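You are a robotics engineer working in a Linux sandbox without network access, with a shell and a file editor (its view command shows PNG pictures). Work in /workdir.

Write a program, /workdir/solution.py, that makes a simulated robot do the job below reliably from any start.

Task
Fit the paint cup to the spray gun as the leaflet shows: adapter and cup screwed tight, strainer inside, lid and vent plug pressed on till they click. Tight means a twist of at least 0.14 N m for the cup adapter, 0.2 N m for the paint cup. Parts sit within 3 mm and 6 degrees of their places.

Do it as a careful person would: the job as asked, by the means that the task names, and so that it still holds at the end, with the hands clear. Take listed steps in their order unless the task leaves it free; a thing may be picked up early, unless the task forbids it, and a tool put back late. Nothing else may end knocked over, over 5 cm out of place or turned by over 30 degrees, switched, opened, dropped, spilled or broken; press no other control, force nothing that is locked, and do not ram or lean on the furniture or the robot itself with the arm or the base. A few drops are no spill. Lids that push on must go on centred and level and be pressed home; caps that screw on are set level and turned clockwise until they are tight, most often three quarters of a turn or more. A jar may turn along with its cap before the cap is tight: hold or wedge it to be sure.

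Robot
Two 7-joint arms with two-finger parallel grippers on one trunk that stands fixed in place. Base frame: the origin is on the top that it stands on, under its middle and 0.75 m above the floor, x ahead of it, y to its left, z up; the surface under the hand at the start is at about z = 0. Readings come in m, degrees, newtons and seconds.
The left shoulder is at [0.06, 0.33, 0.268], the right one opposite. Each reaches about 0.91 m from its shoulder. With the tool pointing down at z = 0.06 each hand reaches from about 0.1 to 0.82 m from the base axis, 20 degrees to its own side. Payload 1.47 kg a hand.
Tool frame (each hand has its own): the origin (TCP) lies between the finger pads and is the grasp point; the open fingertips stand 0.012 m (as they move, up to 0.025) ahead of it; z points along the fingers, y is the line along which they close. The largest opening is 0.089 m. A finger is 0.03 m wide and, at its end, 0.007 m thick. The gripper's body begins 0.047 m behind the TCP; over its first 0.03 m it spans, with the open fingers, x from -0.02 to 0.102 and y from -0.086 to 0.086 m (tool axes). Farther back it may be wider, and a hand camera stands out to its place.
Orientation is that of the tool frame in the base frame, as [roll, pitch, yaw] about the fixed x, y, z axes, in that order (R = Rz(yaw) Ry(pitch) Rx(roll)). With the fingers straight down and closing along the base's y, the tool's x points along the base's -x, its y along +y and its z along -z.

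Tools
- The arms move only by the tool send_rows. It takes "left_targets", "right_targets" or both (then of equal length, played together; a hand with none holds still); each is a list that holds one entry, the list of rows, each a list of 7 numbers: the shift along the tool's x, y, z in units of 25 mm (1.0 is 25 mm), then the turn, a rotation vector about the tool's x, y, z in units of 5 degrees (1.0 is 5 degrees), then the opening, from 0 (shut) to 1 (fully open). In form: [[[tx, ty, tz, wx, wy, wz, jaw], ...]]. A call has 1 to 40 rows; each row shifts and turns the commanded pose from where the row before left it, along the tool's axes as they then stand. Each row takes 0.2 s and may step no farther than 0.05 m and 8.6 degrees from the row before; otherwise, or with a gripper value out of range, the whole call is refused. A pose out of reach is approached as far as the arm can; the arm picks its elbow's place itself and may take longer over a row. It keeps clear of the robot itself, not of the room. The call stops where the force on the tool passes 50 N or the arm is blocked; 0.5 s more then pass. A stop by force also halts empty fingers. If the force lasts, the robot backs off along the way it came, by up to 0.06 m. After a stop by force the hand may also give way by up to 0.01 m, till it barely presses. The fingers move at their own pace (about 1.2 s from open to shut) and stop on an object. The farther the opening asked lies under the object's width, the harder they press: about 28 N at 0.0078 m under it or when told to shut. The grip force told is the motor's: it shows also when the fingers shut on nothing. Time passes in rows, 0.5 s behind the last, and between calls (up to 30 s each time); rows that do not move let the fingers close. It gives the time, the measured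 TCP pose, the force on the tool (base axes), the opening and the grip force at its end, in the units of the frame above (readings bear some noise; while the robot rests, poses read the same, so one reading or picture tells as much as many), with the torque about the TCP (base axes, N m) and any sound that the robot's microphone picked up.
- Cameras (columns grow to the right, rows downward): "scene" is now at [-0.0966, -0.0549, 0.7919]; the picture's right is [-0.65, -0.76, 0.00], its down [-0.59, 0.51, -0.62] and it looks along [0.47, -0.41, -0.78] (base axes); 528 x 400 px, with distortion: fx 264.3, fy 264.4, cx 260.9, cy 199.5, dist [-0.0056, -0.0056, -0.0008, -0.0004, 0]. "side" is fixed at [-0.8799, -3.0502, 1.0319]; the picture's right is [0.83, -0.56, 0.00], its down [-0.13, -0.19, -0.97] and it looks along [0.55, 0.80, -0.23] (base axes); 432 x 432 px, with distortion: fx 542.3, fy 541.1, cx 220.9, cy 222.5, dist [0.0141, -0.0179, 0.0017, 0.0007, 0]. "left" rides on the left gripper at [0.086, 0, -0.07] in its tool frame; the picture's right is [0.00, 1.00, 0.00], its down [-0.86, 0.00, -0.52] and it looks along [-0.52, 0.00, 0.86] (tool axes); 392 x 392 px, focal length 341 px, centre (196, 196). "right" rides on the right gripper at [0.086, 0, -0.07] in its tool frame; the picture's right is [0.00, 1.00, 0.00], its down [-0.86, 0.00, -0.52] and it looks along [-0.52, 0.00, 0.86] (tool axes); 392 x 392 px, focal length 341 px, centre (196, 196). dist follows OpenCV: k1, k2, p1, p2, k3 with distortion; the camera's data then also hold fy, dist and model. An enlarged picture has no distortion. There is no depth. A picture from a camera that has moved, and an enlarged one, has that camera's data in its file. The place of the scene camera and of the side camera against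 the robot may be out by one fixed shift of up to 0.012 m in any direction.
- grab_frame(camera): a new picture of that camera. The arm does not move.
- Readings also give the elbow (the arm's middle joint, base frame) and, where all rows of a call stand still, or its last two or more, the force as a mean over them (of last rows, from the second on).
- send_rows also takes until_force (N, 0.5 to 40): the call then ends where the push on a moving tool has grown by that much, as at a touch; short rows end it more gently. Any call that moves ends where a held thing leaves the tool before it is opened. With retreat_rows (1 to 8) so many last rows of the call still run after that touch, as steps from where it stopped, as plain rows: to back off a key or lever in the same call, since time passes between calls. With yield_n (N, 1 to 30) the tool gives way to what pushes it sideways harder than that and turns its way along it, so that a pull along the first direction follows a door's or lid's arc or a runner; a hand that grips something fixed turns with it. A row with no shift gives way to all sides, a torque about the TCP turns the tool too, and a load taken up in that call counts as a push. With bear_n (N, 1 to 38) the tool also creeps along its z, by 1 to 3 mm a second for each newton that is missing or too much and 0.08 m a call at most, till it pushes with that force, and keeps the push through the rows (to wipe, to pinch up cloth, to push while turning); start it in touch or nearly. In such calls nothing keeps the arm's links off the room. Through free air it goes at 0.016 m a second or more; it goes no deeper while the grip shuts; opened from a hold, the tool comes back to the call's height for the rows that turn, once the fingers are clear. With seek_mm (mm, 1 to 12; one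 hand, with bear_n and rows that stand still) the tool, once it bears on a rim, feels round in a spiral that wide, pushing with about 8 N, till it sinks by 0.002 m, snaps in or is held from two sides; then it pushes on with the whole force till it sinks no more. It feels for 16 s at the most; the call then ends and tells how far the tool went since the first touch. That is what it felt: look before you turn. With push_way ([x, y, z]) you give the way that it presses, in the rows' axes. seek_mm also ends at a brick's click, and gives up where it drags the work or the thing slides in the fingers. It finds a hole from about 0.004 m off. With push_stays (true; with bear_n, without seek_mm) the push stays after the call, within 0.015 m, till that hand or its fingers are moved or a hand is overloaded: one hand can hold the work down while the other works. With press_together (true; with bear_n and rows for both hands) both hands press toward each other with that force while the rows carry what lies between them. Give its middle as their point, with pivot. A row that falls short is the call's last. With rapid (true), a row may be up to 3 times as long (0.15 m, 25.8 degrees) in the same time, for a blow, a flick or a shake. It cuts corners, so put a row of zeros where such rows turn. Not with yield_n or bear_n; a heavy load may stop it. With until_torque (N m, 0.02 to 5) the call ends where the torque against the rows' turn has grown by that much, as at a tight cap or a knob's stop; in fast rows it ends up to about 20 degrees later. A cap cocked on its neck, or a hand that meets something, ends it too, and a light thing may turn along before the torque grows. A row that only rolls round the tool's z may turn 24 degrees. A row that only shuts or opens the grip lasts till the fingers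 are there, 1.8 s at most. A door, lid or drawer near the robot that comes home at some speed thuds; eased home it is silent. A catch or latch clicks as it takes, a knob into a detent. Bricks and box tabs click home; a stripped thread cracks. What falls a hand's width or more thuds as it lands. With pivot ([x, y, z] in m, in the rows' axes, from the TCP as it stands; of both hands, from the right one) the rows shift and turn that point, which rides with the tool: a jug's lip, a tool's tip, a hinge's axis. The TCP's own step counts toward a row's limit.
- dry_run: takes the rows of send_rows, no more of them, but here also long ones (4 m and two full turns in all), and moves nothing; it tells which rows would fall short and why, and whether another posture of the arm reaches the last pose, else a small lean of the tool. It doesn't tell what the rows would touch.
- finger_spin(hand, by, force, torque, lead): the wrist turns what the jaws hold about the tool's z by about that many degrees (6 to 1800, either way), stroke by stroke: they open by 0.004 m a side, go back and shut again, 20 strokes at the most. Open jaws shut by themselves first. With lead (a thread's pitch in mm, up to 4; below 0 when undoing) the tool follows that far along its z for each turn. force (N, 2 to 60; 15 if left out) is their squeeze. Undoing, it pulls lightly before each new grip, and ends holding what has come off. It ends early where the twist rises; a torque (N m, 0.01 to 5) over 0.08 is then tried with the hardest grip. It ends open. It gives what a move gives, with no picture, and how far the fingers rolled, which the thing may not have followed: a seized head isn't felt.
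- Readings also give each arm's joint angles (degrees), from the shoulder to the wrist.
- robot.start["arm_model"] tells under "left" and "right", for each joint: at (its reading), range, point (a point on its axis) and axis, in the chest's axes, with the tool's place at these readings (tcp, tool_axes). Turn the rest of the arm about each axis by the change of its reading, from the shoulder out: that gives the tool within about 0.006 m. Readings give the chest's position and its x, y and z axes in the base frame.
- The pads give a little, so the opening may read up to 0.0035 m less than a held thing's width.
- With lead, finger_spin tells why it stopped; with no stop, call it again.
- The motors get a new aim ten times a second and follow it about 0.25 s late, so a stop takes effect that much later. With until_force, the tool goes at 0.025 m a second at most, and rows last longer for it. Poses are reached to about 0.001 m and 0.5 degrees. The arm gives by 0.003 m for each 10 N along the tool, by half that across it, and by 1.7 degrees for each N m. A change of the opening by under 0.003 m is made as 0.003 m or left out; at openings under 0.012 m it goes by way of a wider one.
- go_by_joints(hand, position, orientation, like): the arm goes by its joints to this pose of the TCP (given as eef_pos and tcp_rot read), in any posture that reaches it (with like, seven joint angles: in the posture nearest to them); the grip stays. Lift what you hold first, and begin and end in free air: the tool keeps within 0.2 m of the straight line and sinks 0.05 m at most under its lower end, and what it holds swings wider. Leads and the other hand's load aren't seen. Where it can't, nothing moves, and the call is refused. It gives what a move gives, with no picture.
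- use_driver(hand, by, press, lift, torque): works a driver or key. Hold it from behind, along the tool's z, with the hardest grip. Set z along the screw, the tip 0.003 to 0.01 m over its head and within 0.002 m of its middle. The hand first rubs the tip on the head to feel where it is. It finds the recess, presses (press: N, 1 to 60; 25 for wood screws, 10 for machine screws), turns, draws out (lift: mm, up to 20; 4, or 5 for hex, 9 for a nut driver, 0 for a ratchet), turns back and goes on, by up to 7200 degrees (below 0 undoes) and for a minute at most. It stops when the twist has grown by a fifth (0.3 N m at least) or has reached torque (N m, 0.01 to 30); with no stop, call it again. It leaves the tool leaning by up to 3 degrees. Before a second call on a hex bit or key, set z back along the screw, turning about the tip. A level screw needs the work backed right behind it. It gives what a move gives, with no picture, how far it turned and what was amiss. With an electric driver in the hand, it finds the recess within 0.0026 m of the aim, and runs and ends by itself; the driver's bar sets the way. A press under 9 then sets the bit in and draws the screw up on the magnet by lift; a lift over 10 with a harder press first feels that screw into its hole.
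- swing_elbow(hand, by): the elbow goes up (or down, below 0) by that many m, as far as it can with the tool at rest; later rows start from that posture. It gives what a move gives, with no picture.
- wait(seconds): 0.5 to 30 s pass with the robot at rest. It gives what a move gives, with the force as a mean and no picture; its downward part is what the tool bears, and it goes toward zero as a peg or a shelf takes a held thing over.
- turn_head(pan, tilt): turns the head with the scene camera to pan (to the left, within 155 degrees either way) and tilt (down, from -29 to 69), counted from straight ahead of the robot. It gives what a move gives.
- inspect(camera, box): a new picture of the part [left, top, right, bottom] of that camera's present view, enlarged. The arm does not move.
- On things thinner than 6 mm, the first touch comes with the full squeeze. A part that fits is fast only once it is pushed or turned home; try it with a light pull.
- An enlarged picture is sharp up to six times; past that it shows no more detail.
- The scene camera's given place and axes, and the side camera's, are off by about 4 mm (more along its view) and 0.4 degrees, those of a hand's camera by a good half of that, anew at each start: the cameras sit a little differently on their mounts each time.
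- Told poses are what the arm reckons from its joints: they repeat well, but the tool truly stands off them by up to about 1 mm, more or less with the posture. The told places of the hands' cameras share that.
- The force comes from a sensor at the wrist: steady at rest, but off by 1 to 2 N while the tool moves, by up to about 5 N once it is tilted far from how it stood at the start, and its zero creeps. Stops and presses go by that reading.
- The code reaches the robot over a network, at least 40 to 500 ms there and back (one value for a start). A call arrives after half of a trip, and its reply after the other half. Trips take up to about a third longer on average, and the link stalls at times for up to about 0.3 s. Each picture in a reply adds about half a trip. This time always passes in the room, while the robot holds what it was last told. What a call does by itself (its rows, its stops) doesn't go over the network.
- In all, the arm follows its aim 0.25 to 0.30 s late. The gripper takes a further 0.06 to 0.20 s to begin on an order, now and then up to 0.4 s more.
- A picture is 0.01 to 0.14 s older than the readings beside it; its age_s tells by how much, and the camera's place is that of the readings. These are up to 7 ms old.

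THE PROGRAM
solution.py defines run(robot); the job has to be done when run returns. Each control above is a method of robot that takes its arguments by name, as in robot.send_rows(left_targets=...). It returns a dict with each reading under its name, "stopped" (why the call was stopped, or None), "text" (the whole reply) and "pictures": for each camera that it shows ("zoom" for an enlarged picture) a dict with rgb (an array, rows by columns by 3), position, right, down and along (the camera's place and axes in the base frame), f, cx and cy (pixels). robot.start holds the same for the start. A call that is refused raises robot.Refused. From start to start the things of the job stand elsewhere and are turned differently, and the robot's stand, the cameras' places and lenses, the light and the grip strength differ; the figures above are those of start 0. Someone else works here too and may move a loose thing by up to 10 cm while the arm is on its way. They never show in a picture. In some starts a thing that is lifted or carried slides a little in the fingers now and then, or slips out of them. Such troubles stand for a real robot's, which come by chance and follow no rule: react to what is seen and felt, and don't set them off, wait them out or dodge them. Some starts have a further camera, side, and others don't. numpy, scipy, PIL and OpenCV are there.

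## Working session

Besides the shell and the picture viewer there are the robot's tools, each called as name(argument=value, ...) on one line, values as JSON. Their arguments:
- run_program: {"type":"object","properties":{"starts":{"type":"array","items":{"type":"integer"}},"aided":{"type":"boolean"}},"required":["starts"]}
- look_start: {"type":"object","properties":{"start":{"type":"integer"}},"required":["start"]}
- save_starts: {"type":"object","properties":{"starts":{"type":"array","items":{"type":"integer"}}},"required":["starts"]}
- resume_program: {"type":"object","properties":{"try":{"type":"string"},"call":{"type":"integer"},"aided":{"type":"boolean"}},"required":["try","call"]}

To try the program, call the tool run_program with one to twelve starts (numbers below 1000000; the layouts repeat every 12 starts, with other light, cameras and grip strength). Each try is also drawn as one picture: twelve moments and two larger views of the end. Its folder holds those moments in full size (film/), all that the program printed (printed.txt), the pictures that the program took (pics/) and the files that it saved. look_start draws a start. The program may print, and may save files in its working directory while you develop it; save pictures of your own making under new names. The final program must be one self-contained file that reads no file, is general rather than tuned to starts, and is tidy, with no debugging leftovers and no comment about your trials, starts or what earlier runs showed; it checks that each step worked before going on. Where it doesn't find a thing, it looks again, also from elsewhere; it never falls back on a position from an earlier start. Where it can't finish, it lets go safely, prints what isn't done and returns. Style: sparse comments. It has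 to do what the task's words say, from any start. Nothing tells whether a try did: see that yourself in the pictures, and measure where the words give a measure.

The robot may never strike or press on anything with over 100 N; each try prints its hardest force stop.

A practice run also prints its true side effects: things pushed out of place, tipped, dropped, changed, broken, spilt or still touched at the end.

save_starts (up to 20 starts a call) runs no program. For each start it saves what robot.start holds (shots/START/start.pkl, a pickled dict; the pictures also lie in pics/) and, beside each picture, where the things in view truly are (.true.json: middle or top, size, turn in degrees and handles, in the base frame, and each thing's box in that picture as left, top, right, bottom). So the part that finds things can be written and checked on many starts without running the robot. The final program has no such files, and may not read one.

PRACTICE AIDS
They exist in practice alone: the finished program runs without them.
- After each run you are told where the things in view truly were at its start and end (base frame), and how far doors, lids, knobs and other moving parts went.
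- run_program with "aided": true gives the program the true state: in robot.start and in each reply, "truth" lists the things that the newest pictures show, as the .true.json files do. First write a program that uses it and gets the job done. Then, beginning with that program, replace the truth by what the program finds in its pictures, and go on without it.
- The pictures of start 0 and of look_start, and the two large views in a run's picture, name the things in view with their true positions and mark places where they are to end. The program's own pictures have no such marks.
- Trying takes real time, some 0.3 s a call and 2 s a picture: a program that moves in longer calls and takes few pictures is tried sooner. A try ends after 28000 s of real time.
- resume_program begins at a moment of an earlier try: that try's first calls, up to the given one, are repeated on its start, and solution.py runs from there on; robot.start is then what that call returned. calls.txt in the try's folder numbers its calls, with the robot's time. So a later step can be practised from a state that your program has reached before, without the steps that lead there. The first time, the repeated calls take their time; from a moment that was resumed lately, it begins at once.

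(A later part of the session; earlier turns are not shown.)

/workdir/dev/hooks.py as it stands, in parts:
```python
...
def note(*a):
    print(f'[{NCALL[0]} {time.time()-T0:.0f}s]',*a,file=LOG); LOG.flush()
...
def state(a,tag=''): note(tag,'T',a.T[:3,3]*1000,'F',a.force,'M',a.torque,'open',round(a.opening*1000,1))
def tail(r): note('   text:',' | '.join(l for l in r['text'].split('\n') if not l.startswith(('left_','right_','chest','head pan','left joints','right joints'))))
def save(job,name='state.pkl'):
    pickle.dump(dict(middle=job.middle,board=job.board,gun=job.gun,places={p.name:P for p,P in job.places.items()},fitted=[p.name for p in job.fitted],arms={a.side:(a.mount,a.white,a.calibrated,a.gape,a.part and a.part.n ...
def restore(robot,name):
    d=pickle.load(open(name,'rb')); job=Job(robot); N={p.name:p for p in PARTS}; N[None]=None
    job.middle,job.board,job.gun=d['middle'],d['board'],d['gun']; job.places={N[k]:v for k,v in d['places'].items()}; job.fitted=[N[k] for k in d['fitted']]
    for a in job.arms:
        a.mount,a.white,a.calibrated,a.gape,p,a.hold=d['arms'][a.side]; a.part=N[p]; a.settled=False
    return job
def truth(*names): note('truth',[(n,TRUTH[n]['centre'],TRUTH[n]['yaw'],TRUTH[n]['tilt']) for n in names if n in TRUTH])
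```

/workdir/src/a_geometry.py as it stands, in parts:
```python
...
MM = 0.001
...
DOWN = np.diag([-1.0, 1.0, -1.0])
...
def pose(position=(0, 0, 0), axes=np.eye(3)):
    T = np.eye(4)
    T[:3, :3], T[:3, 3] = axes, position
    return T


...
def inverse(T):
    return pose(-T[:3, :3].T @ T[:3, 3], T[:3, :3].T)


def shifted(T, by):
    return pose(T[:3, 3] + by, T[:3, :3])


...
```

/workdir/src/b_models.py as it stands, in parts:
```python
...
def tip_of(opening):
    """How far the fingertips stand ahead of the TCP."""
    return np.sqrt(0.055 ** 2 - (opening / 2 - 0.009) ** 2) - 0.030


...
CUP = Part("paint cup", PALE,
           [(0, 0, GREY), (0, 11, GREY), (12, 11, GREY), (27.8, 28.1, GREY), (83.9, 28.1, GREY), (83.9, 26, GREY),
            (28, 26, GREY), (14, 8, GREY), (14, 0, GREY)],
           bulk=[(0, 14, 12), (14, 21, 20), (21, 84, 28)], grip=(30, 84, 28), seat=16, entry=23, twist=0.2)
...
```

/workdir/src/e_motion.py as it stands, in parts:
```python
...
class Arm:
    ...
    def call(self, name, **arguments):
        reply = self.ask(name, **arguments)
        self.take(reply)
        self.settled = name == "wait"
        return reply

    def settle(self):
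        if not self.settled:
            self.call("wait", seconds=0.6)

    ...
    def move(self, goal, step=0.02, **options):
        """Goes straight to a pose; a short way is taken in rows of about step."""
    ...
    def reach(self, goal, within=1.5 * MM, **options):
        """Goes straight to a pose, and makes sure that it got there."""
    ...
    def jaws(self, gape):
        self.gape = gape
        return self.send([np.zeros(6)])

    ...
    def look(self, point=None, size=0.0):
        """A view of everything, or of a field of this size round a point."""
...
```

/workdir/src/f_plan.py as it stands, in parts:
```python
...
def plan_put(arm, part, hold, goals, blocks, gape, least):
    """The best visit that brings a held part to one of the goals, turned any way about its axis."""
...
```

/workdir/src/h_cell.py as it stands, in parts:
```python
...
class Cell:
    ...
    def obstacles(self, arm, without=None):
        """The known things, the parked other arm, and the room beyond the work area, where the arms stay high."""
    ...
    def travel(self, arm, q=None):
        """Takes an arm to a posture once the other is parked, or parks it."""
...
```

```bash
cd /workdir && cat src/g_find.py src/h_cell.py src/i_job.py
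```

```text
# ---------------------------------------------------------------- finding things in pictures

TABLE_TINT, BOARD_TINT = np.array([0.27, 0.25]), np.array([0.16, 0.28])
PITCH = 2.5 * MM


def grid(middle, half):
    steps = np.arange(-round(half / PITCH), round(half / PITCH) + 1) * PITCH
    return np.dstack(np.meshgrid(middle[0] + steps, middle[1] + steps, middle[2:], indexing="ij"))


def tint(views, points):
    """The median colour that the views show at these points."""
    colours = np.vstack([view.sample(view.maps[ANY], view.project(points)[0])[view.shows(points)] for view in views])
    return np.median(colours[:, 1:], 0) / 1.3 if len(colours) > 50 else None


def mosaic(views, key, points):
    """How much of a colour the views show, on average, at each point of a level grid."""
    shown = np.array([view.shows(points) for view in views])
    values = np.array([view.sample(view.maps[key], view.project(points)[0]) for view in views])
    return np.float32((shown * values).sum(0) / np.maximum(shown.sum(0), 1))


def matches(views, middle, half, layers, yaws=(0,), count=1):
    """The best (score, pose) for a pattern of layers (colour, block, rim), each at its block's height."""
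    points, scores = grid(middle, half), 0
    for key, block, rim in layers:
        image = mosaic(views, key, points + block.T[2, 3] * Z)
        patch = grid(block.T[2, 3] * Z, np.linalg.norm(np.abs(block.T[:2, 3]) + block.half[:2]) + rim)
        stencils = [(far < 0, (far > 3 * MM) & (far < rim)) for far in (block.distance(patch @ turn(Z, yaw))
                                                                        for yaw in yaws)]
        scores += np.array([cv2.filter2D(image, -1, np.float32(a / a.sum() - b / b.sum()),
                                         borderType=cv2.BORDER_CONSTANT) for a, b in stencils]) / len(layers)
    best, which, found = scores.max(0), scores.argmax(0), []
    for _ in range(count):
        peak = np.unravel_index(best.argmax(), best.shape)
        found.append((best[peak], pose(points[peak], turn(Z, yaws[which[peak]]))))
        best[np.linalg.norm(points - points[peak], axis=2) < 0.03 + layers[0][1].half[0]] = -1
    return found


def find_board(views, middle):
    """The board's pose, or None."""
    score, T = matches(views, middle, 0.45, [(BOARD, box((-155, 155), (-90, 90), (-1, 1)), 0.03)], range(0, 180, 4))[0]
    fits = [Fit(BOARD_LINES, views, T @ pose(axes=turn(Z, yaw)), [0.01, 0.01, 1e-4, 0.01, 0.01, 3], slack=MM)
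            .refine(5 * MM, MM).judge(MM) for yaw in (0, 180)]
    best = max(fits, key=lambda fit: fit.score)
    return best.T if score > 0.3 and best.share > 0.35 else None


def find_gun(views, middle):
    """The pose of the gun's inlet, or None."""
    layers = [(SLATE, box((-47, 87), (-50, 50), (-157, -155)), 0.02), (BLUE, box((-45, -28), (-16, 16), (-20, -18)), 0.012),
              (BLUE, box((75, 87), (-6, 6), (-11, -9)), 0.012)]
    score, T = matches(views, middle * [1, 1, 0] + (BOARD_TOP + INLET_HEIGHT) * Z, 0.35, layers, range(0, 360, 4))[0]
    fit = Fit(GUN_LINES, views, T, [0.01, 0.01, 1e-4, 0.01, 0.01, 3], slack=MM).refine(4 * MM, MM).judge(MM)
    return fit.T if score > 0.3 and fit.share > 0.3 else None


def spots(views, part, middle):
    """Places, the likeliest first, where the part's colour shows in about its size."""
    radius = part.width / 2 / MM
    height = 14 if part is LID else radius + 6
    found = matches(views, middle * [1, 1, 0] + height * MM * Z, 0.6,
                    [(part.colour, post(radius, (-1, 1)), (radius / 2 + 12) * MM)], count=5)
    return [(score, T[:3, 3]) for score, T in found if score > 0.12]


def lowered(part, P, supports):
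    """The pose at which the part rests on the supports."""
    for _ in range(3):
        P = shifted(P, -Z * room(supports, apply(P, part.shape.rings[::3, :3])))
    return P


def colouring(part, P, views, offsets=np.zeros((1, 3))):
    """How well the part's colour shows where it should, for each shift of its pose."""
    ring = [0.4 * part.width * heading(a) + z * Z for a in range(0, 360, 45)
            for z in part.grip.mean() + np.ptp(part.grip) * np.array([-0.35, 0, 0.35])]
    points = apply(P, ring) + offsets[:, None]
    key = part.colour if part.colour in (RED, YELLOW, BLUE) else GREY
    return np.mean([view.sample(view.maps[key], view.project(points)[0]).mean(1) for view in views], 0)


def identify(part, views, spot, supports):
    """The best fit of the part near a spot, however it lies."""
    fits, offsets = [], grid(np.zeros(3), 0.015).reshape(-1, 3)
    for tilt, yaw in [(0, 0), (180, 0)] + list(itertools.product((60, 90), range(0, 360, 30))):
        axes = turn(Z, yaw) @ turn(Y, tilt)
        P = lowered(part, pose(spot * [1, 1, 0] + 0.07 * Z - axes[:, 2] * part.grip.mean(), axes), supports)
        liking = colouring(part, P, views, offsets) - 6 * np.linalg.norm(offsets, axis=1)
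        fit = Fit(part.shape, views, shifted(P, offsets[liking.argmax()]), [4 * MM] * 2 + [2 * MM] + [10] * 3)
        fits.append(fit.refine(MM + part.width / 12, 0.6 * MM, 5).judge(0.5 * MM))
    fits.sort(key=lambda fit: -fit.score)
    return max((fit.refine(MM).judge() for fit in fits[:4]), key=lambda fit: fit.score)


# ---------------------------------------------------------------- the work place

SLANTS = [Z] + [turn(heading(a), 28) @ Z for a in range(0, 360, 45)]


class Cell:
    """What is known about the work place, and how the arms get about and look round in it."""

    def __init__(self, robot):
        self.robot, self.arms = robot, [Arm(robot, side) for side in ("right", "left")]
        self.middle = self.board = self.gun = None
        self.places, self.fitted = {}, []

    def other(self, arm):
        return self.arms[arm is self.arms[0]]

    def park(self, arm):
        """A folded posture, a quarter turn outwards from the work."""
        toward = self.middle - arm.chain.shoulder
        return np.radians([np.degrees(np.arctan2(toward[1], toward[0])) * arm.chain.axes[0, 2] - 90,
                           -40, 0, 100, 0, 120, np.copysign(90, arm.q[6])])

    def is_parked(self, arm):
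        return np.abs(arm.q - self.park(arm)) @ Chain.LEVERS < 0.3

    def supports(self):
        return [TABLE, BOARD_BLOCKS[0].moved(self.board), GUN_BLOCKS[0].moved(self.gun)]

    def things(self, without=None):
        blocks = [TABLE] + MAST
        if self.gun is not None:
            blocks += placed(BOARD_BLOCKS, self.board) + placed(GUN_BLOCKS, self.gun)
        for part, P in self.places.items():
            blocks += placed(part.blocks, P) if part is not without else []
        return blocks

    def obstacles(self, arm, without=None):
        """The known things, the parked other arm, and the room beyond the work area, where the arms stay high."""
        beyond = [box((255, 900), (-900, 900), (0, 140)), box((300, 900), (-900, 900), (0, 290)),
                  box((-30, 900), (320, 1500), (0, 100)), box((120, 900), (540, 1500), (0, 440)),
                  box((290, 900), (480, 1500), (0, 1200))]
        other = self.other(arm)
        parked = other.blocks(other.q if self.is_parked(other) else self.park(other))
        if self.gun is None:
            beyond.append(box((-900, 900), (-900, 900), (0, 190)))
        return self.things(without) + placed(beyond, pose(self.middle * [1, 1, 0])) + parked

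    def travel(self, arm, q=None):
        """Takes an arm to a posture once the other is parked, or parks it."""
        other = self.other(arm)
        if q is None:
            q = self.park(arm)
        elif not self.is_parked(other):
            self.travel(other)
        for attempt in range(3):
            blocks = self.obstacles(arm) + other.blocks()
            try:
                return arm.follow(arm.chain.route(arm.q, q, blocks, arm.balls(), RANDOM))
            except Trouble:
                if attempt == 2:
                    raise

    def face(self, arm, points, distance, directions, without=None):
        """Brings the hand's camera to where it best sees the points, and tells from which direction."""
        cameras = np.array([pose(points.mean(0) + distance * d, swing(Z, -d) @ turn(Z, roll))
                            for d in directions for roll in range(0, 360, 45)])
        cost, q, which = postures(arm, cameras @ inverse(CAMERA), self.obstacles(arm), arm.balls(),
                                  3 + 24 // len(directions), with_hand=True)
        if not len(q):
            raise Trouble("no place to look from")
        cost, q, which = cost[:80], q[:80], which[:80]
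        eyes = cameras[which, None, None, :3, 3]
        sight = points[:, None] + np.linspace(0.1, 0.9, 18)[:, None] * (eyes - points[:, None])
        hidden = room(self.things(without) + arm.chain.stand, sight) < 5 * MM
        hidden |= (mutual(sight, arm.chain.links(q)[1][:, None, :12]) < Chain.RADII[:12]).any((2, 3))
        best = np.argmin(cost + 4 * hidden.mean(1))
        self.travel(arm, q[best])
        return directions[which[best] // 8]

    def nearest(self, point):
        """The arm to look with: a free one, near the point."""
        return min(self.arms, key=lambda arm: np.linalg.norm(arm.chain.shoulder - point) + (arm.part is not None)
                   + 0.2 * self.is_parked(arm))

    def ready(self, arm):
        """Gets a camera ready for use, over the work area."""
        if not arm.calibrated:
            self.face(arm, self.middle[None], 0.45, SLANTS)
            arm.calibrate()
            view = arm.look()
            if self.board is None:
                colour, wanted = tint([view], grid(self.middle, 0.25)), TABLE_TINT
            else:
                colour, wanted = self.board_tint([view.hide(self.things(), 3 * MM)]), BOARD_TINT
            arm.white = arm.white + (0 if colour is None else colour - wanted)

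    def board_tint(self, views):
        return tint(views, apply(self.board, grid(5 * MM * Z, 0.08) * [1.8, 1, 1]))

    def find_work_area(self):
        """Finds roughly where the board lies, with the head's camera."""
        picture = self.robot.start["pictures"]["scene"]
        for pan in (0, -45, 45, -80, 80, None):
            view = View(picture, camera_of(picture)).hide(MAST[:3] + sum((arm.blocks() for arm in self.arms), []))
            colour = tint([view], grid(0.3 * X, 0.35))
            view.balance(np.zeros(2) if colour is None else colour - TABLE_TINT)
            score, T = matches([view], 0.3 * X + BOARD_TOP * Z, 0.7, [(BOARD, post(90, (-1, 1)), 0.2)])[0]
            if score > 0.2:
                self.middle = T[:3, 3]
                return
            if pan is not None:
                self.robot.turn_head(pan=pan, tilt=60)
                picture = self.robot.grab_frame(camera="scene")["pictures"]["scene"]
        raise Trouble("the board is not to be seen")

    def overview(self, arm, offsets):
        views = []
        for offset in offsets:
            self.face(arm, grid(self.middle + offset + 0.02 * Z, 0.12)[::24, ::24].reshape(-1, 3), 0.5, [Z])
            views.append(arm.look().hide(MAST + self.other(arm).blocks(), 5 * MM))
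        return views

    def survey(self):
        """Looks over the work area, finds the board and the gun, and returns the views."""
        arm = self.nearest(self.middle)
        self.ready(arm)
        views = self.overview(arm, [0 * X])
        for offsets in ([0.19 * Y, -0.19 * Y], [0.1 * X, 0.1 * Y - 0.05 * X, -0.1 * Y - 0.05 * X]):
            board = find_board(views, self.middle)
            self.middle = self.middle if board is None else board[:3, 3]
            views += self.overview(arm, offsets)
            board = find_board(views, self.middle)
            gun = None if board is None else find_gun(views, board[:3, 3])
            if gun is not None:
                self.middle, self.board, self.gun = board[:3, 3], board, gun
                return [view.hide(placed(GUN_BLOCKS, gun), 3 * MM) for view in views]
        raise Trouble("the gun is not to be seen")

    def examine(self, part, spot):
        """The part's pose if it lies at the spot, from two close looks."""
        arm, views, directions = self.nearest(spot), [], SLANTS
        self.ready(arm)
        for _ in range(2):
            seen_from = self.face(arm, spot + part.width / 2 * np.array([X, Y, -X, -Y]), 0.27, directions, part)
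            directions = [d for d in directions if angle(d, seen_from) > 25]
            views.append(arm.look(spot, 1.25 * max(part.shape.height, part.width) + 0.035).hide(self.things(part)))
        fit = identify(part, views, spot, self.supports())
        if fit.share > 0.42 and colouring(part, fit.T, views)[0] > 0.5:
            return self.rested(part, fit.T)
        return None

    def is_seated(self, P):
        holders = apply(self.board, [(x * MM, y * MM, 0) for x, y, *_ in HOLDERS])
        return abs(P[2, 2]) > 0.96 and np.linalg.norm((holders - P[:3, 3])[:, :2], axis=1).min() < 6 * MM

    def rested(self, part, P):
        """The seen pose, put right by the knowledge that the part rests on something."""
        if self.is_seated(P):
            return P
        axis, centre = P[:3, 2], pose(apply(P, part.shape.middle))
        for level in (np.sign(axis[2]) * Z, axis * [1, 1, 0]):
            if angle(axis, level) < 3:
                P = centre @ pose(axes=swing(axis, level)) @ inverse(centre) @ P
        low = lowered(part, P, self.supports())
        return low if apart(low, P)[0] < 4.5 * MM else P

    def locate(self, part, views):
        """Finds a loose part in the views, or in further ones."""
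        self.places.pop(part, None)
        tried = []
        for offsets in ([], [0.33 * Y, -0.33 * Y, 0.16 * X], [0.2 * Y - 0.15 * X, -0.2 * Y - 0.15 * X]):
            for offset in offsets:
                try:
                    views = views + self.overview(self.nearest(self.middle + offset), [offset])
                except Trouble:
                    continue
            found = spots(views, part, self.middle)
            if part is CUP:
                holder = apply(self.board, np.array([*HOLDERS[3][:2], 50]) * MM)
                found.append((mosaic(views, GREY, grid(holder, 0.015)).mean() - 0.15, holder))
            found.sort(key=lambda f: 1.5 * np.linalg.norm(f[1] - self.middle) - f[0])
            for _, spot in [f for f in found if all(np.linalg.norm(f[1] - old) > 0.02 for old in tried)][:3]:
                tried.append(spot)
                try:
                    P = self.examine(part, spot)
                except Trouble:
                    continue
                if P is not None:
                    self.places[part] = P
                    return
        raise Trouble(f"the {part.name} is not to be found")


# ---------------------------------------------------------------- the job

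class Job(Cell):
    """Takes the parts one by one and fits them."""

    def seat(self, part):
        return self.gun @ pose(part.seat * Z)

    def stack(self):
        """What the next part goes onto, as one shape in the gun's frame, and the height of its top."""
        shown = self.fitted[-2:] if self.fitted[-1:] == [STRAINER] else self.fitted[-1:]
        if not shown:
            return INLET
        return Turned([(z + part.seat / MM, r, key) for part in shown for z, r, key in part.profile],
                      shown[0].shape.spacing / MM)

    def sight_stack(self, arm):
        """Looks where the top of the gun's stack truly stands, and moves the gun's frame there."""
        shape = self.stack()
        blocks = placed(GUN_BLOCKS[:6], self.gun)
        if arm.part:
            blocks += placed(arm.part.blocks, arm.T @ arm.hold)
        view = arm.look(apply(self.gun, (shape.height - 0.008) * Z), 2.2 * shape.radius + 0.02).hide(blocks)
        fit = Fit(shape, [view], self.gun, [4 * MM, 4 * MM, 0.7 * MM, 0.4, 0.4, 0.01]).refine(2.5 * MM).judge()
        self.report("stack", fit)
        if fit.share < 0.35:
            raise Trouble("the gun is not where it was")
        self.gun = pose(apply(fit.T, shape.height * Z) - shape.height * self.gun[:3, 2], self.gun[:3, :3])
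        self.places.update({part: self.seat(part) for part in self.fitted})

    def sight_load(self, arm):
        """Looks how the part sits between the fingers."""
        part, P = arm.part, arm.T @ arm.hold
        view = arm.look(apply(P, part.shape.middle), 1.15 * max(part.shape.height, part.width) + 0.012)
        fit = Fit(part.shape, [view], arm.T @ arm.hold, [2 * MM, 0.3 * MM, 2 * MM, 0.4, 4, 0.4], arm.T[:3, :3])
        fit.refine(2 * MM).judge()
        self.report("load", fit)
        if fit.share < 0.35:
            raise Trouble(f"the {part.name} is not in the hand as it should be")
        arm.hold = inverse(arm.T) @ fit.T

    def report(self, tag, fit):
        pass

    def fetch(self, part, goals, leans):
        P = self.places[part]
        grasp = plan_grasp(self.arms, part, P, goals, {arm: self.obstacles(arm, part) for arm in self.arms}, leans,
                           self.is_seated(P), lambda arm, lean, spin: 0.4 * self.is_parked(arm))
        if not grasp:
            raise Trouble(f"the {part.name} cannot be taken where it lies")
        arm, T, far = grasp.pick.arm, grasp.pick.T, grasp.pick.far
        way = unit(far[:3, 3] - T[:3, 3])
        self.ready(arm)
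        arm.jaws(grasp.gape)
        self.travel(arm, grasp.pick.q)
        arm.reach(shifted(T, 0.04 * way), until_force=10)
        view = arm.look(apply(P, part.shape.middle), 1.15 * max(part.shape.height, part.width) + 0.02)
        fit = Fit(part.shape, [view.hide(self.things(part))], P, [3 * MM, 3 * MM, MM, 2, 2, 5]).refine(2.5 * MM).judge()
        self.report("hover", fit)
        T = fit.T @ inverse(P) @ T
        arm.reach(shifted(T, 0.015 * way), within=0.5 * MM)
        arm.reach(T, step=0.004, until_force=6)
        hold = inverse(arm.T) @ fit.T
        arm.jaws(0)
        if abs(arm.opening - part.width) > 4 * MM:
            raise Trouble(f"the fingers did not close on the {part.name}")
        del self.places[part]
        arm.part, arm.hold = part, shifted(hold, -Y * apply(hold, part.grip.mean() * Z)[1])
        arm.reach(shifted(T, 0.03 * way), step=0.008)
        arm.reach(far)
        self.sight_load(arm)
        return arm

    def bring(self, arm):
        """Carries the held part to just above its place; returns the tool's pose with the part in it."""
        part = arm.part
        put = plan_put(arm, part, arm.hold, [self.seat(part)], self.obstacles(arm), part.width + 0.01,
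                       part.entry + 0.045)
        if not put:
            raise Trouble(f"the {part.name} cannot be brought to its place as it is held")
        self.travel(arm, put.q)
        arm.reach(shifted(put.T, (part.entry + (0.045 if part.width > 0.04 else 0.025)) * Z))
        self.sight_load(arm)
        self.sight_stack(arm)
        P, seat = arm.T @ arm.hold, self.seat(part)
        return pose(seat[:3, 3], swing(P[:3, 2], seat[:3, 2]) @ P[:3, :3]) @ inverse(arm.hold)
```

```bash
cd /workdir && cat dev/hooks.py dev/x2.py dev/x3.py dev/build.py dev/mock.py dev/lib.py dev/lay.py dev/sheet.py dev/geo.py; ls runs start0 start0/pics
```

```text
# ---- dev hooks
import time, pickle, traceback, os
np.set_printoptions(precision=2,suppress=True,linewidth=200)
LOG=open('log.txt','w'); T0=time.time(); NCALL=[0]; NPIC=[0]; TRUTH={}
def note(*a):
    print(f'[{NCALL[0]} {time.time()-T0:.0f}s]',*a,file=LOG); LOG.flush()
def pp(T): return f"{T[:3,3]*1000} z{T[:3,2]}"
class Spy:
    def __init__(s,r): s._r=r; s.start=r.start; s.Refused=r.Refused; s.full=open('full.txt','w')
    def __getattr__(s,name):
        def f(**kw):
            short={k:(v if not k.endswith('targets') else (len(v[0]),np.sum(v[0],0)[:6]*[25,25,25,5,5,5],round(v[0][0][6],3))) for k,v in kw.items()}
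            try: r=getattr(s._r,name)(**kw)
            except s._r.Refused as e:
                note('REFUSED',name,e); raise
            NCALL[0]+=1
            print(f'--- {NCALL[0]} {name} {short}\n'+r['text'],file=s.full); s.full.flush()
            for t in r.get('truth') or []: TRUTH[t['name']]=t
            if r.get('stopped'): note(name,'stopped:',r['stopped'])
            for k in r:
                if 'sound' in k or 'heard' in k: note(name,k,r[k])
            if name=='go_by_joints':
                e=np.array(r[kw['hand']+'_joint angles'])-kw['like']
                if np.abs(e).max()>6: note('joint miss',e)
            return r
        return f
def draw(fit,i,gamma=0.75):
    v=fit.views[i]; im=(255*(v.rgb[:,:,::-1]/255.)**gamma).astype('u1').copy()
    o=fit.outline(i)
    for (u,w),k in zip(o[4],o[2]):
        cv2.circle(im,(int(round(u*16)),int(round(w*16))),10,(0,255,0) if k else (255,0,255),-1,cv2.LINE_AA,4)
    return im
def show(tag,fit,T=None):
    os.makedirs('fits',exist_ok=True); NPIC[0]+=1
    cv2.imwrite(f'fits/{NPIC[0]:02d}_{tag}.jpg',np.hstack([draw(fit,i) for i in range(len(fit.views))]))
    note('fit',NPIC[0],tag,f'share {fit.share:.2f}',np.array(fit.shares),pp(fit.T),'moved',fit.moved[:3]*1000,np.degrees(fit.moved[3:6]))
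def wrap(owner,name,after):
    g=owner if isinstance(owner,dict) else None
    f=g[name] if g is not None else getattr(owner,name)
    def w(*a,**k):
        t=time.process_time()
        try: r=f(*a,**k)
        except Trouble as e:
            note(name,'TROUBLE',e); raise
        after(r,a,time.process_time()-t); return r
    if g is not None: g[name]=w
    else: setattr(owner,name,w)
G=globals()
def _id(r,a,t):
    show('id_'+a[0].name[-4:].strip(),r); note('   colour',colouring(a[0],r.T,a[1]),'spot',a[2]*1000,'centre',apply(r.T,a[0].shape.middle)*1000,'tilt',round(angle(r.T[:3,2],Z),1),f'{t:.1f}s')
    os.makedirs('data',exist_ok=True); pickle.dump((a[0].name,[(dict(rgb=v.rgb,f=v.f,cx=v.centre[0]+.5,cy=v.centre[1]+.5),v.T,v.white,v.front[::4,::4]) for v in a[1]],a[2],[(b.T,b.half) for b in a[3]]),open(f'data/id{NPIC[0]:02d}.pkl','wb'))
wrap(G,'identify',_id)
wrap(G,'find_board',lambda r,a,t:note('board',None if r is None else pp(r),f'{t:.1f}s'))
wrap(G,'find_gun',lambda r,a,t:note('gun',None if r is None else (r[:3,3]*1000,r[:3,0]),f'{t:.1f}s'))
wrap(G,'plan_grasp',lambda r,a,t:note('grasp',None if r is None else (round(r.cost,2),r.pick.arm.side,r.lean,r.hold[:3,3]*1000,round(r.gape*1000),'pick',round(r.pick.cost,2),pp(r.pick.T),np.degrees(r.pick.q).round(),'put',round(r.put.cost,2),pp(r.put.T)),f'{t:.1f}s'))
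wrap(Chain,'route',lambda r,a,t:(len(r)>2 or t>1) and note('route',len(r),f'{t:.1f}s'))
wrap(Arm,'calibrate',lambda r,a,t:note('calibrated',a[0].side,(inverse(CAMERA)@a[0].mount)[:3,3]*1000))
wrap(Arm,'follow',lambda r,a,t:0)
wrap(Arm,'reach',lambda r,a,t:0)
wrap(Cell,'face',lambda r,a,t:0)
_balance=View.balance
def _b(s,w): s.white=np.array(w); _balance(s,w)
View.balance=_b
_run=run
def run(robot):
    try: _run(Spy(robot))
    except Exception:
        note(traceback.format_exc()); print(traceback.format_exc()[-300:])
    note('end')
Job.report=lambda s,tag,fit: show(tag,fit)
wrap(G,'plan_put',lambda r,a,t:t>1.5 and note('put',r and round(r.cost,2),f'{t:.1f}s'))
def state(a,tag=''): note(tag,'T',a.T[:3,3]*1000,'F',a.force,'M',a.torque,'open',round(a.opening*1000,1))
def tail(r): note('   text:',' | '.join(l for l in r['text'].split('\n') if not l.startswith(('left_','right_','chest','head pan','left joints','right joints'))))
def save(job,name='state.pkl'):
    pickle.dump(dict(middle=job.middle,board=job.board,gun=job.gun,places={p.name:P for p,P in job.places.items()},fitted=[p.name for p in job.fitted],arms={a.side:(a.mount,a.white,a.calibrated,a.gape,a.part and a.part.name,a.hold) for a in job.arms}),open(name,'wb')); note('saved',name)
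def restore(robot,name):
    d=pickle.load(open(name,'rb')); job=Job(robot); N={p.name:p for p in PARTS}; N[None]=None
    job.middle,job.board,job.gun=d['middle'],d['board'],d['gun']; job.places={N[k]:v for k,v in d['places'].items()}; job.fitted=[N[k] for k in d['fitted']]
    for a in job.arms:
        a.mount,a.white,a.calibrated,a.gape,p,a.hold=d['arms'][a.side]; a.part=N[p]; a.settled=False
    return job
def truth(*names): note('truth',[(n,TRUTH[n]['centre'],TRUTH[n]['yaw'],TRUTH[n]['tilt']) for n in names if n in TRUTH])
def run(robot):
    job=Job(robot); job.find_work_area(); views=job.survey()
    for part in PARTS: job.locate(part,views)
    save(job,'s0.pkl')
    arm=job.fetch(ADAPTER,[job.seat(ADAPTER)],{0:0})
    state(arm,'lifted')
    T=job.bring(arm)
    arm.reach(shifted(T,0.012*Z),within=0.5*MM); state(arm,'above'); note('goal',T[:3,3]*1000)
    save(job,'s1.pkl')
    for k in range(4):
        r=arm.move(shifted(T,-0.003*Z),step=0.002,until_force=4); state(arm,'down'); tail(r)
        r=arm.call('wait',seconds=0.5); state(arm,'wait')
        if k==1: break
    arm.look(); truth('cup adapter','spray gun')
    save(job,'s2.pkl')
def down(job,arm,T,part,forces):
    arm.reach(shifted(T,(part.entry+0.004)*Z),within=0.5*MM); state(arm,'above'); note('goal',T[:3,3]*1000)
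    for f in forces:
        r=arm.move(shifted(T,-0.012*Z),step=0.002,until_force=f); state(arm,f'down {f}'); note('   bottom over inlet',(inverse(job.gun)@arm.T@arm.hold)[:3,3]*1000,[(k,r[k]) for k in r if 'sound' in k])
def letgo(job,arm,part):
    arm.jaws(part.width+0.01); arm.part=None; job.fitted.append(part); job.places[part]=job.seat(part)
    arm.reach(shifted(arm.T,0.04*Z)); arm.look(job.gun[:3,3]+[0,0,part.seat+0.01],0.12); truth(part.name,'spray gun')
def run(robot):
    job=restore(robot,'/workdir/runs/011_start6/s2.pkl'); arm=job.arms[0]; arm.part=None; arm.gape=arm.opening
    job.fitted=[ADAPTER]; job.places[ADAPTER]=job.seat(ADAPTER)
    arm.reach(shifted(arm.T,0.05*Z)); job.sight_stack(arm)
    arm=job.fetch(STRAINER,[job.seat(STRAINER)],{0:0}); T=job.bring(arm); save(job,'s3.pkl')
    down(job,arm,T,STRAINER,[2,5]); letgo(job,arm,STRAINER); job.sight_stack(arm); save(job,'s4.pkl')
    arm=job.fetch(CUP,[job.seat(CUP)],{l:0 for l in range(30,106,15)}); T=job.bring(arm); save(job,'s5.pkl')
    down(job,arm,T,CUP,[2,4]); save(job,'s6.pkl'); letgo(job,arm,CUP); save(job,'s7.pkl')
import glob,sys
src=''.join(open(f).read() for f in sorted(glob.glob('/workdir/src/[a-z]_*.py'))).rstrip()+'\n'
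for extra in sys.argv[1:]: src+='\n\n'+open(f'/workdir/dev/{extra}.py').read()
open('/workdir/solution.py','w').write(src); compile(src,'solution.py','exec'); print(len(src.splitlines()),'lines')
exec(open('/workdir/dev/lib.py').read())
class Mock:
    class Refused(Exception): pass
    def __init__(s,i):
        s.start=pickle.load(open(f'/workdir/shots/{i}/start.pkl','rb')); s.r={k:v for k,v in s.start.items() if k.startswith(('left_','right_'))}; s.r.update(stopped=None,text=''); s.n=0
    def go_by_joints(s,hand,position,orientation,like):
        s.n+=1; s.r.update({hand+'_eef_pos':position,hand+'_tcp_rot':orientation,hand+'_joint angles':like}); return dict(s.r)
    def wait(s,seconds): return dict(s.r)
import glob,pickle,sys,json,time
for _f in sorted(glob.glob('/workdir/src/[a-z]_*.py')): exec(compile(open(_f).read(),_f,'exec'))
np.set_printoptions(precision=2,suppress=True,linewidth=200)
def rpy(r): return Rotation.from_euler('xyz', r, degrees=True).as_matrix()
def draw(fit,i,gamma=0.75,scale=1):
    v=fit.views[i]; im=(255*(v.rgb[:,:,::-1]/255.)**gamma).astype('u1').copy()
    if scale!=1: im=cv2.resize(im,None,fx=scale,fy=scale,interpolation=cv2.INTER_CUBIC)
    o=fit.outline(i)
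    for (u,w),k in zip(o[4],o[2]):
        cv2.circle(im,(int(round(((u+.5)*scale-.5)*16)),int(round(((w+.5)*scale-.5)*16))),10,(0,255,0) if k else (255,0,255),-1,cv2.LINE_AA,4)
    return im
def sheet(ims,cols,name='/workdir/dev/a.png',size=None):
    if size: ims=[cv2.resize(i,(size,size),interpolation=cv2.INTER_AREA) for i in ims]
    ims=list(ims)+[np.zeros_like(ims[0])]*(-len(ims)%cols)
    cv2.imwrite(name,np.vstack([np.hstack(ims[i:i+cols]) for i in range(0,len(ims),cols)]))
import json,glob,pickle,sys
for i in map(int,sys.argv[1:]):
    th={}
    for f in glob.glob(f'shots/{i}/pics/*.true.json'):
        for t in json.load(open(f))['things']: th[t['name']]=t
    d=pickle.load(open(f'shots/{i}/start.pkl','rb'))
    print('==',i,'L',d['left_eef_pos'],d['left_tcp_rot'],'R',d['right_eef_pos'],d['right_tcp_rot'],'chest',d['chest position'],d['head pan, tilt'],list(d['pictures']))
    for n,t in th.items():
        if 'size' in t: print('   ',n,t['centre'],t['size'],t.get('yaw'),t.get('tilt'),t.get('foot_top_z'))
import cv2,glob,sys,numpy as np
d=sys.argv[1]; d=sorted(glob.glob(f'/workdir/runs/{d}*'))[-1] if '/' not in d else d
ims=[]
for n in sys.argv[2:]:
    f=(glob.glob(f'{d}/fits/{int(n):02d}_*') if n.isdigit() else glob.glob(f'{d}/{n}'))[0]; im=cv2.imread(f)
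    if n.isdigit(): parts=np.hsplit(im,im.shape[1]//392)
    else: parts=[cv2.resize(im,(392,392),interpolation=cv2.INTER_AREA)]
    for p in parts:
        p=p.copy(); cv2.putText(p,n[-14:],(4,16),0,.55,(0,0,255),1); ims.append(p)
c=min(4,len(ims)); ims+=[ims[0]*0]*(-len(ims)%c)
cv2.imwrite('/workdir/dev/a.png',np.vstack([np.hstack(ims[i:i+c]) for i in range(0,len(ims),c)]))
exec(open('/workdir/dev/lib.py').read())
CAM=pose([0.086,0,-0.07],Rotation.from_matrix(np.array([[0,1,0],[-0.8558,0,-0.5173],[-0.5173,0,0.8558]]).T).as_matrix())
def tw(x): x=np.array(x); return pose(x[:3]*MM,Rotation.from_rotvec(np.radians(x[3:6])).as_matrix())
mount=tw([1.68,1.38,2.35,-0.02,0.11,-0.1])
o7=pickle.load(open('runs/007_start0/out.pkl','rb')); o3=pickle.load(open('runs/003_start0/out.pkl','rb'))
V=lambda x:View(dict(x[1],position=x[1]['position']-np.array([0.9,1.0,0.35])*MM),mount,(-0.04,-0.03))
def fitprof(prof,p,views,T,spread,blur0=3*MM,slack=0.7*MM,sig=2):
    p=np.array(p,float); p0=p.copy()
    f=Fit(Turned(prof(p)),views,T,spread,slack=slack).refine(blur0,0.5*MM)
    for blur in np.geomspace(1.0*MM,0.15*MM,14):
        m=f.model=Turned(prof(p)); f.step(blur); Js=[];es=[];ws=[]
        D=[]
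        for k in range(len(p)):
            q=p.copy(); q[k]+=1; m2=np.array([c[:2] for c in prof(q)])*MM; D.append(m2-np.c_[m.z,m.r])
        for i,v in enumerate(views):
            P,N,K,_,uv,fl,sc,stx=f.outline(i); w=max(blur*sc.mean(),1.2); reach=int(2.5*w+1)
            s,raw=v.edges(uv,fl,K,reach); st=np.arange(-reach,reach+1)
            pk=(raw[:,1:-1]>=raw[:,:-2])&(raw[:,1:-1]>=raw[:,2:])
            b=(pk*(s*np.exp(-.5*(st/w)**2))[:,1:-1]).argmax(1)+1; e=np.arange(len(b)); l,t,r=(raw[e,b+j] for j in(-1,0,1))
            off=st[b]+np.clip(.5*(r-l)/(2*t-l-r+1e-6),-1,1)
            L=apply(inverse(f.T),P); Nl=N@f.T[:3,:3]; zr=np.c_[L[:,2],np.hypot(L[:,0],L[:,1])]; rad=unit(L*[1,1,0])
            A=np.c_[m.z,m.r]; d=A[1:]-A[:-1]; u=np.clip(((zr[:,None]-A[:-1])*d).sum(2)/((d*d).sum(1)+1e-15),0,1)
            j=np.linalg.norm(zr[:,None]-A[:-1]-u[...,None]*d,axis=2).argmin(1); u=u[e,j][:,None]
            J=np.zeros((len(e),len(p)+len(f.moved)))
            for k in range(len(p)):
                dd=D[k][j]*(1-u)+D[k][j+1]*u; J[:,k]=(dd[:,0]*Nl[:,2]+dd[:,1]*(rad*Nl).sum(1))*stx
            n=len(p); J[:,n:n+3]=N*stx[:,None]; J[:,n+3:n+6]=np.cross(P-apply(f.T,m.middle),N)*stx[:,None]; J[:,n+6+2*i:n+8+2*i]=fl*sc[:,None]
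            Js.append(J); es.append(off); ws.append(s[e,b]*pk[e,b-1]/((.5*w)**2+off**2))
        J,e,w=map(np.concatenate,(Js,es,ws)); pr=np.r_[np.ones(len(p))/sig**2,f.prior]
        p+=np.linalg.solve((J.T*w)@J+np.diag(pr),(J.T*w)@e-pr*np.r_[p-p0,f.moved])[:len(p)]
    f.judge(); print('p',p,'pos',f.T[:3,3]*1000,'axis',f.T[:3,2],'share',np.array(f.shares),'shift',f.moved[6:]*1000)
    return f
S=np.array([5*MM]*3+[10]*3); S0=np.array([5*MM]*3+[.01]*3)
if __name__=='__main__':
    ims=[]
    inl=lambda p:[(-p[3],p[0],GREY),(-.4,p[0],GREY),(0,p[0]-.4,GREY),(0,p[1],GREY),(p[2]-p[1],p[2],GREY),(-9,p[2],GREY),(-9,0,GREY)]
    f=fitprof(inl,[9.7,7.3,6.2,9],[V(x) for x in o7[:5]+[o3[1],o3[6]]],pose([0.2715,-0.267,0.169]),S0,5*MM,1.5*MM); ims+=[draw(f,i) for i in (0,3,6)]
    for x in o7[:5]:
        g=Fit(f.model,[V(x)],f.T,S0).refine(2*MM); print(g.T[:3,3]*1000)
    ad=lambda p:[(0,0,GREY),(0,p[0],GREY),(p[1],p[0],BLUE),(p[1],12.4,BLUE),(p[2],12.4,BLUE),(p[2],p[3],GREY),(33,p[3],GREY),(33,p[4],GREY),(25,p[4],BLUE),(25,0,BLUE)]
    f=fitprof(ad,[5.5,8,24,8,5.5],[V(x) for x in (o7[11],o7[14],o3[0],o3[3])],pose([0.1755,-0.206,0.0205],turn(Y,90)),S); ims+=[draw(f,i) for i in (0,1,3)]
    st=lambda p:[(0,0,GREY),(0,p[0],GREY),(p[1],p[0],YELLOW),(p[1],p[5],YELLOW),(p[2],p[5],YELLOW),(p[2],p[3],YELLOW),(p[4],p[3],YELLOW),(p[4],0,YELLOW)]
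    f=fitprof(st,[4.8,19,20.5,5.6,33,7],[V(x) for x in (o7[17],o3[2])],pose([0.34,-0.196,0.0]),S0); ims+=[draw(f,i) for i in (0,1)]
    pl=lambda p:[(p[0],0,RED),(p[0],p[1],RED),(p[2],p[1],RED),(19,p[3],RED),(19,0,RED)]
    f=fitprof(pl,[7,7.4,17.5,6.3],[V(x) for x in (o7[12],o7[15],o3[4])],pose([0.176,-0.248,0.01]),S0); ims+=[draw(f,i) for i in (1,)]
    ld=lambda p:[(0,0,DARK),(0,30.5,DARK),(p[0],30.5,DARK),(p[0],p[1],DARK),(15,p[1],DARK),(15,p[2],DARK),(15-p[2]+p[3],p[3],DARK),(10,p[3],DARK),(10,0,DARK)]
    f=fitprof(ld,[11,7.5,4.3,3.3],[V(x) for x in (o7[5],o7[8])],pose([0.211,-0.429,0.008]),S0); ims+=[draw(f,i) for i in (1,)]
    cp=lambda p:[(0,0,GREY),(0,11,GREY),(12,11,GREY),(p[0],28,GREY),(84,28,GREY),(84,p[1],GREY),(p[0],p[1],GREY),(14,8,GREY),(14,0,GREY)]
    f=fitprof(cp,[28,26.5],[V(x) for x in (o7[6],o7[9],o3[7])],pose([0.289,-0.428,0.008]),S0); ims+=[draw(f,i) for i in (1,2)]
    sheet(ims,4)
runs:
002_start0
003_start0
004_start0
004_start1
004_start10
004_start11
004_start2
004_start3
004_start4
004_start5
004_start6
004_start7
004_start8
004_start9
005_start0
006_start0
006_start17
006_start23
006_start4
006_start6
006_start9
007_start0
008_start0
008_start10
009_start10
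010_start10
011_start6
012_start6
013_start6
014_start6

start0:
pics

start0/pics:
000_left.json
000_left.png
000_right.json
000_right.png
000_scene.json
000_scene.png
000_side.json
000_side.png
```

```bash
cd /workdir && cat runs/014_start6/log.txt | cut -c1-260; ls runs/014_start6 runs/014_start6/fits; python dev/lay.py 0 6 10 | cut -c1-200
```

```text
[3 2s] fit 1 stack share 0.62 [0.62] [ 338.91 -298.96  176.2 ] z[-0.  0.  1.] moved [-0.76  0.61  0.43] [-0.03 -0.03 -0.  ]
[3 3s] grasp (np.float64(1.89), 'right', (0, 150), array([-0.  ,  0.  , 47.39]), 25, 'pick', np.float64(0.44), '[ 249.78 -163.39   54.46] z[ 0. -0. -1.]', array([-40.,  45., 105., 146., 129., -61., -48.]), 'put', np.float64(0.97), '[ 338.9  -298.94  229.59] z[
[4 5s] route 5 0.3s
[15 13s] fit 2 hover share 0.84 [0.84] [ 249.57 -162.66    8.24] z[ 0.01 -0.01  1.  ] moved [-0.1   0.59  1.17] [0.45 0.37 0.  ]
[22 20s] fit 3 load share 0.75 [0.75] [ 248.9  -163.14   66.49] z[0.   0.01 1.  ] moved [-0.82  0.12  0.64] [-0.41 -0.03  0.  ]
[22 20s] route 5 0.4s
[34 34s] fit 4 load share 0.69 [0.69] [ 338.18 -299.44  225.58] z[0.05 0.05 1.  ] moved [ 0.55 -0.15  0.46] [ 0.39 -3.79  0.03]
[35 35s] fit 5 stack share 0.63 [0.63] [ 339.42 -298.5   176.25] z[0. 0. 1.] moved [0.53 0.46 0.05] [-0.09  0.07  0.  ]
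[35 35s] saved s3.pkl
[38 38s] above T [ 338.6 -299.7  253.3] F [ 0.1  0.3 -0.2] M [-0.06  0.03  0.  ] open 10.8
[38 38s] goal [ 338.21 -299.85  230.06]
[39 39s] send_rows stopped: stopped in row 4 (right hand): the force on the tool changed by as much as was asked; the commanded pose now lies on the row's line, as far along as the tool got
[39 39s] down 2 T [ 338.6 -299.4  250.5] F [ 0.   1.  -0.1] M [-0.03 -0.02 -0.01] open 10.8
[39 39s]    bottom over inlet [-0.25 -0.4  26.43] []
[40 41s] send_rows stopped: stopped in row 3 (right hand): the force on the tool changed by as much as was asked; the commanded pose now lies on the row's line, as far along as the tool got
[40 41s] down 5 T [ 338.7 -299.5  250.5] F [0.  0.9 0.2] M [-0.01  0.   -0.01] open 10.8
[40 41s]    bottom over inlet [-0.36 -0.29 26.43] []
[44 44s] truth [('paint strainer', [0.339, -0.299, 0.199], -56.0, 0), ('spray gun', [0.326, -0.291, 0.098], 150.0, 0)]
[45 44s] fit 6 stack share 0.70 [0.7] [ 339.64 -298.47  176.72] z[ 0.01 -0.    1.  ] moved [ 0.29 -0.02  0.47] [ 0.05  0.38 -0.  ]
[45 44s] saved s4.pkl
[45 45s] grasp (np.float64(0.81), 'right', (90, 180), array([-45.  ,   0.  ,   9.11]), 70, 'pick', np.float64(0.33), '[ 342.82 -573.59   37.18] z[ 0.  0. -1.]', array([ 41., -34., -82., 144., -45.,  51., -12.]), 'put', np.float64(0.47), '[ 342.25 -289.7   237.
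[53 52s] fit 7 hover share 0.73 [0.73] [ 298.67 -577.46   28.12] z[1.   0.09 0.  ] moved [0.68 0.05 0.11] [ 0.01 -0.07  0.03]
[60 59s] fit 8 load share 0.78 [0.78] [ 298.27 -577.77   88.36] z[1.   0.09 0.01] moved [0.34 0.03 0.19] [0.   0.03 0.12]
[60 60s] route 4 0.4s
[69 70s] fit 9 load share 0.80 [0.8] [ 339.91 -298.15  260.76] z[ 0. -0.  1.] moved [ 0.06 -0.07 -0.01] [0.   0.05 0.1 ]
[70 70s] fit 10 stack share 0.00 [] [ 339.89 -298.5   176.72] z[-0. -0.  1.] moved [0. 0. 0.] [0. 0. 0.]
[70 70s] Traceback (most recent call last):
  File "solution.py", line 1379, in run
    try: _run(Spy(robot))
         ~~~~^^^^^^^^^^^^
  File "solution.py", line 1310, in run
    arm=job.fetch(CUP,[job.seat(CUP)],{l:0 for l in range(30,106,15)}); T=job.bring(arm); save(job,'s5.pkl')
                                                                          ~~~~~~~~~^^^^^
  File "solution.py", line 1292, in bring
    self.sight_stack(arm)
    ~~~~~~~~~~~~~~~~^^^^^
  File "solution.py", line 1235, in sight_stack
    raise Trouble("the gun is not where it was")
<run_path>.Trouble: the gun is not where it was

[70 70s] end
runs/014_start6:
calls.txt
film
film.png
fits
full.txt
log.txt
pics
printed.txt
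s3.pkl
s4.pkl
solution.py

runs/014_start6/fits:
01_stack.jpg
02_hover.jpg
03_load.jpg
04_load.jpg
05_stack.jpg
06_stack.jpg
07_hover.jpg
08_load.jpg
09_load.jpg
10_stack.jpg
== 0 L [0.463, -0.0037, 0.3659] [180.0, 0.0, -179.9] R [0.3786, -0.4256, 0.3278] [180.0, 0.1, -179.9] chest [-0.0002, -0.0001, 0.268] [-40.9, 51.4] ['scene', 'right', 'left', 'side']
    spray gun [0.27, -0.294, 0.098] [0.146, 0.1, 0.179] -93.0 0 [0.008, 0.187]
    paint strainer [0.34, -0.196, 0.017] [0.014, 0.014, 0.033] -16.0 0 [0.0, 0.033]
    cup adapter [0.192, -0.206, 0.021] [0.025, 0.025, 0.033] 1.0 90 [0.008, 0.033]
    paint cup [0.289, -0.428, 0.05] [0.056, 0.056, 0.084] -93.0 0 [0.008, 0.092]
    cup lid [0.211, -0.429, 0.016] [0.061, 0.061, 0.015] 168.0 0 [0.008, 0.023]
    vent plug [0.176, -0.248, 0.02] [0.015, 0.015, 0.019] -93.0 0 [0.01, 0.029]
    purple tape roll [0.511, -0.432, 0.023] [0.074, 0.07, 0.045] 90.0 0 [0.0, 0.045]
    desk calendar [0.565, 0.095, 0.064] [0.23, 0.09, 0.128] 94.0 0 [0.0, 0.128]
    webcam [0.351, 0.108, 0.044] [0.113, 0.097, 0.089] 90.0 0 [0.0, 0.089]
    spray gun board [0.239, -0.302, 0.015] [0.31, 0.18, 0.029] -93.0 0 [0.0, 0.029]
    spray gun leaflet [0.648, -0.25, 0.133] [0.42, 0.193, 0.265] -90.0 0 [0.0, 0.265]
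    computer mouse [0.465, 0.27, 0.019] [0.063, 0.112, 0.038] 170.0 0 [0.0, 0.038]
== 6 L [0.3915, -0.015, 0.381] [179.9, 0.0, -180.0] R [0.0684, -0.7302, 0.3032] [-180.0, 0.0, 180.0] chest [0.0001, -0.0002, 0.2681] [-20.9, 48.2] ['scene', 'right', 'left', 'side']
    spray gun [0.326, -0.292, 0.098] [0.146, 0.1, 0.179] 150.0 0 [0.008, 0.187]
    paint strainer [0.249, -0.163, 0.025] [0.014, 0.014, 0.033] -134.0 0 [0.008, 0.041]
    cup adapter [0.3, -0.183, 0.027] [0.025, 0.025, 0.033] -86.0 0 [0.01, 0.043]
    paint cup [0.34, -0.574, 0.028] [0.056, 0.056, 0.084] 95.0 90 [-0.01, 0.066]
    cup lid [0.183, -0.409, 0.016] [0.061, 0.061, 0.015] -149.0 0 [0.008, 0.023]
    vent plug [0.194, -0.268, 0.02] [0.015, 0.015, 0.019] -86.0 0 [0.01, 0.029]
    webcam [0.351, 0.108, 0.044] [0.113, 0.097, 0.089] 90.0 0 [0.0, 0.089]
    desk calendar [0.565, 0.095, 0.064] [0.23, 0.09, 0.128] 94.0 0 [0.0, 0.128]
== 10 L [0.4616, -0.0277, 0.313] [-180.0, 0.0, 180.0] R [0.3597, -0.413, 0.3461] [179.9, 0.1, -180.0] chest [-0.0, -0.0, 0.2679] [-24.1, 65.9] ['scene', 'right', 'left', 'side']
    spray gun [0.18, -0.06, 0.098] [0.146, 0.1, 0.179] -90.0 0 [0.008, 0.187]
    paint strainer [0.082, 0.106, 0.006] [0.014, 0.014, 0.033] -12.0 82 [-0.005, 0.018]
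    cup adapter [0.037, -0.139, 0.017] [0.025, 0.025, 0.033] -164.0 180 [0.0, 0.033]
    paint cup [0.225, -0.307, 0.028] [0.056, 0.056, 0.084] -96.0 90 [-0.012, 0.068]
    cup lid [0.087, -0.23, 0.014] [0.061, 0.061, 0.015] 149.0 12 [-0.002, 0.029]
    vent plug [0.101, -0.032, 0.016] [0.015, 0.015, 0.019] -78.0 90 [0.008, 0.023]
    spray gun leaflet [0.548, -0.05, 0.133] [0.42, 0.193, 0.265] -90.0 0 [0.0, 0.265]
    purple tape roll [0.411, -0.232, 0.023] [0.074, 0.07, 0.045] 90.0 0 [0.0, 0.045]
    desk calendar [0.465, 0.295, 0.064] [0.23, 0.09, 0.128] 94.0 0 [0.0, 0.128]
    spray gun board [0.15, -0.07, 0.015] [0.31, 0.18, 0.029] -90.0 0 [0.0, 0.029]
```

View /workdir/start0/pics/000_scene.png

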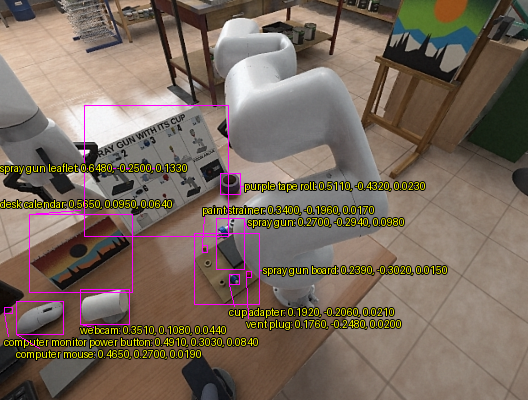

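```bash
cd /workdir && cat > dev/x4.py <<'EOF'
def rel(job,arm): return (inverse(job.gun)@arm.T@arm.hold)[:3,3]*1000
def down(job,arm,T,part,forces):
    arm.reach(shifted(T,(part.entry+0.004)*Z),within=0.5*MM); state(arm,'above'); note('goal',T[:3,3]*1000)
    for f in forces:
        r=arm.move(shifted(T,-0.012*Z),step=0.002,until_force=f); state(arm,f'down {f}'); note('   bottom over inlet',rel(job,arm)); tail(r)
def run(robot):
    job=restore(robot,'/workdir/runs/014_start6/s4.pkl'); arm=job.arms[0]; arm.part=CUP; arm.gape=0; arm.settle()
    arm.hold=inverse(arm.T)@pose([.33991,-.29815,.26076]); del job.places[CUP]
    job.gun[:3,3]=[.3393,-.2986,.1762]
    P,seat=arm.T@arm.hold,job.seat(CUP)
    T=pose(seat[:3,3],P[:3,:3])@inverse(arm.hold)
    down(job,arm,T,CUP,[2,4]); save(job,'s6.pkl')
    arm.look(); truth('paint cup','spray gun','paint strainer')
    P=arm.T@arm.hold
    arm.jaws(0.075); arm.part=None; job.fitted.append(CUP); job.places[CUP]=P
    arm.look(); truth('paint cup','spray gun')
    arm.reach(shifted(arm.T,-0.08*arm.T[:3,2])); arm.look(); truth('paint cup','spray gun')
    hold=pose([0,0,tip_of(0.056)-0.03+0.084],DOWN)
    put=plan_put(arm,CUP,hold,[P],job.obstacles(arm,CUP),0.07,0.06); note(put)
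    job.travel(arm,put.q); arm.look(); truth('paint cup','spray gun')
    arm.reach(put.T,until_force=8); state(arm,'around'); save(job,'s7.pkl')
    for k in range(4):
        r=arm.call('finger_spin',hand=arm.side,by=240,lead=1.5,torque=0.3,force=15); state(arm,'spun'); tail(r)
        arm.look(); truth('paint cup','spray gun','cup adapter')
        if r['stopped']: break
    save(job,'s8.pkl')
EOF
python dev/build.py x4 hooks
```

```text
1406 lines
```

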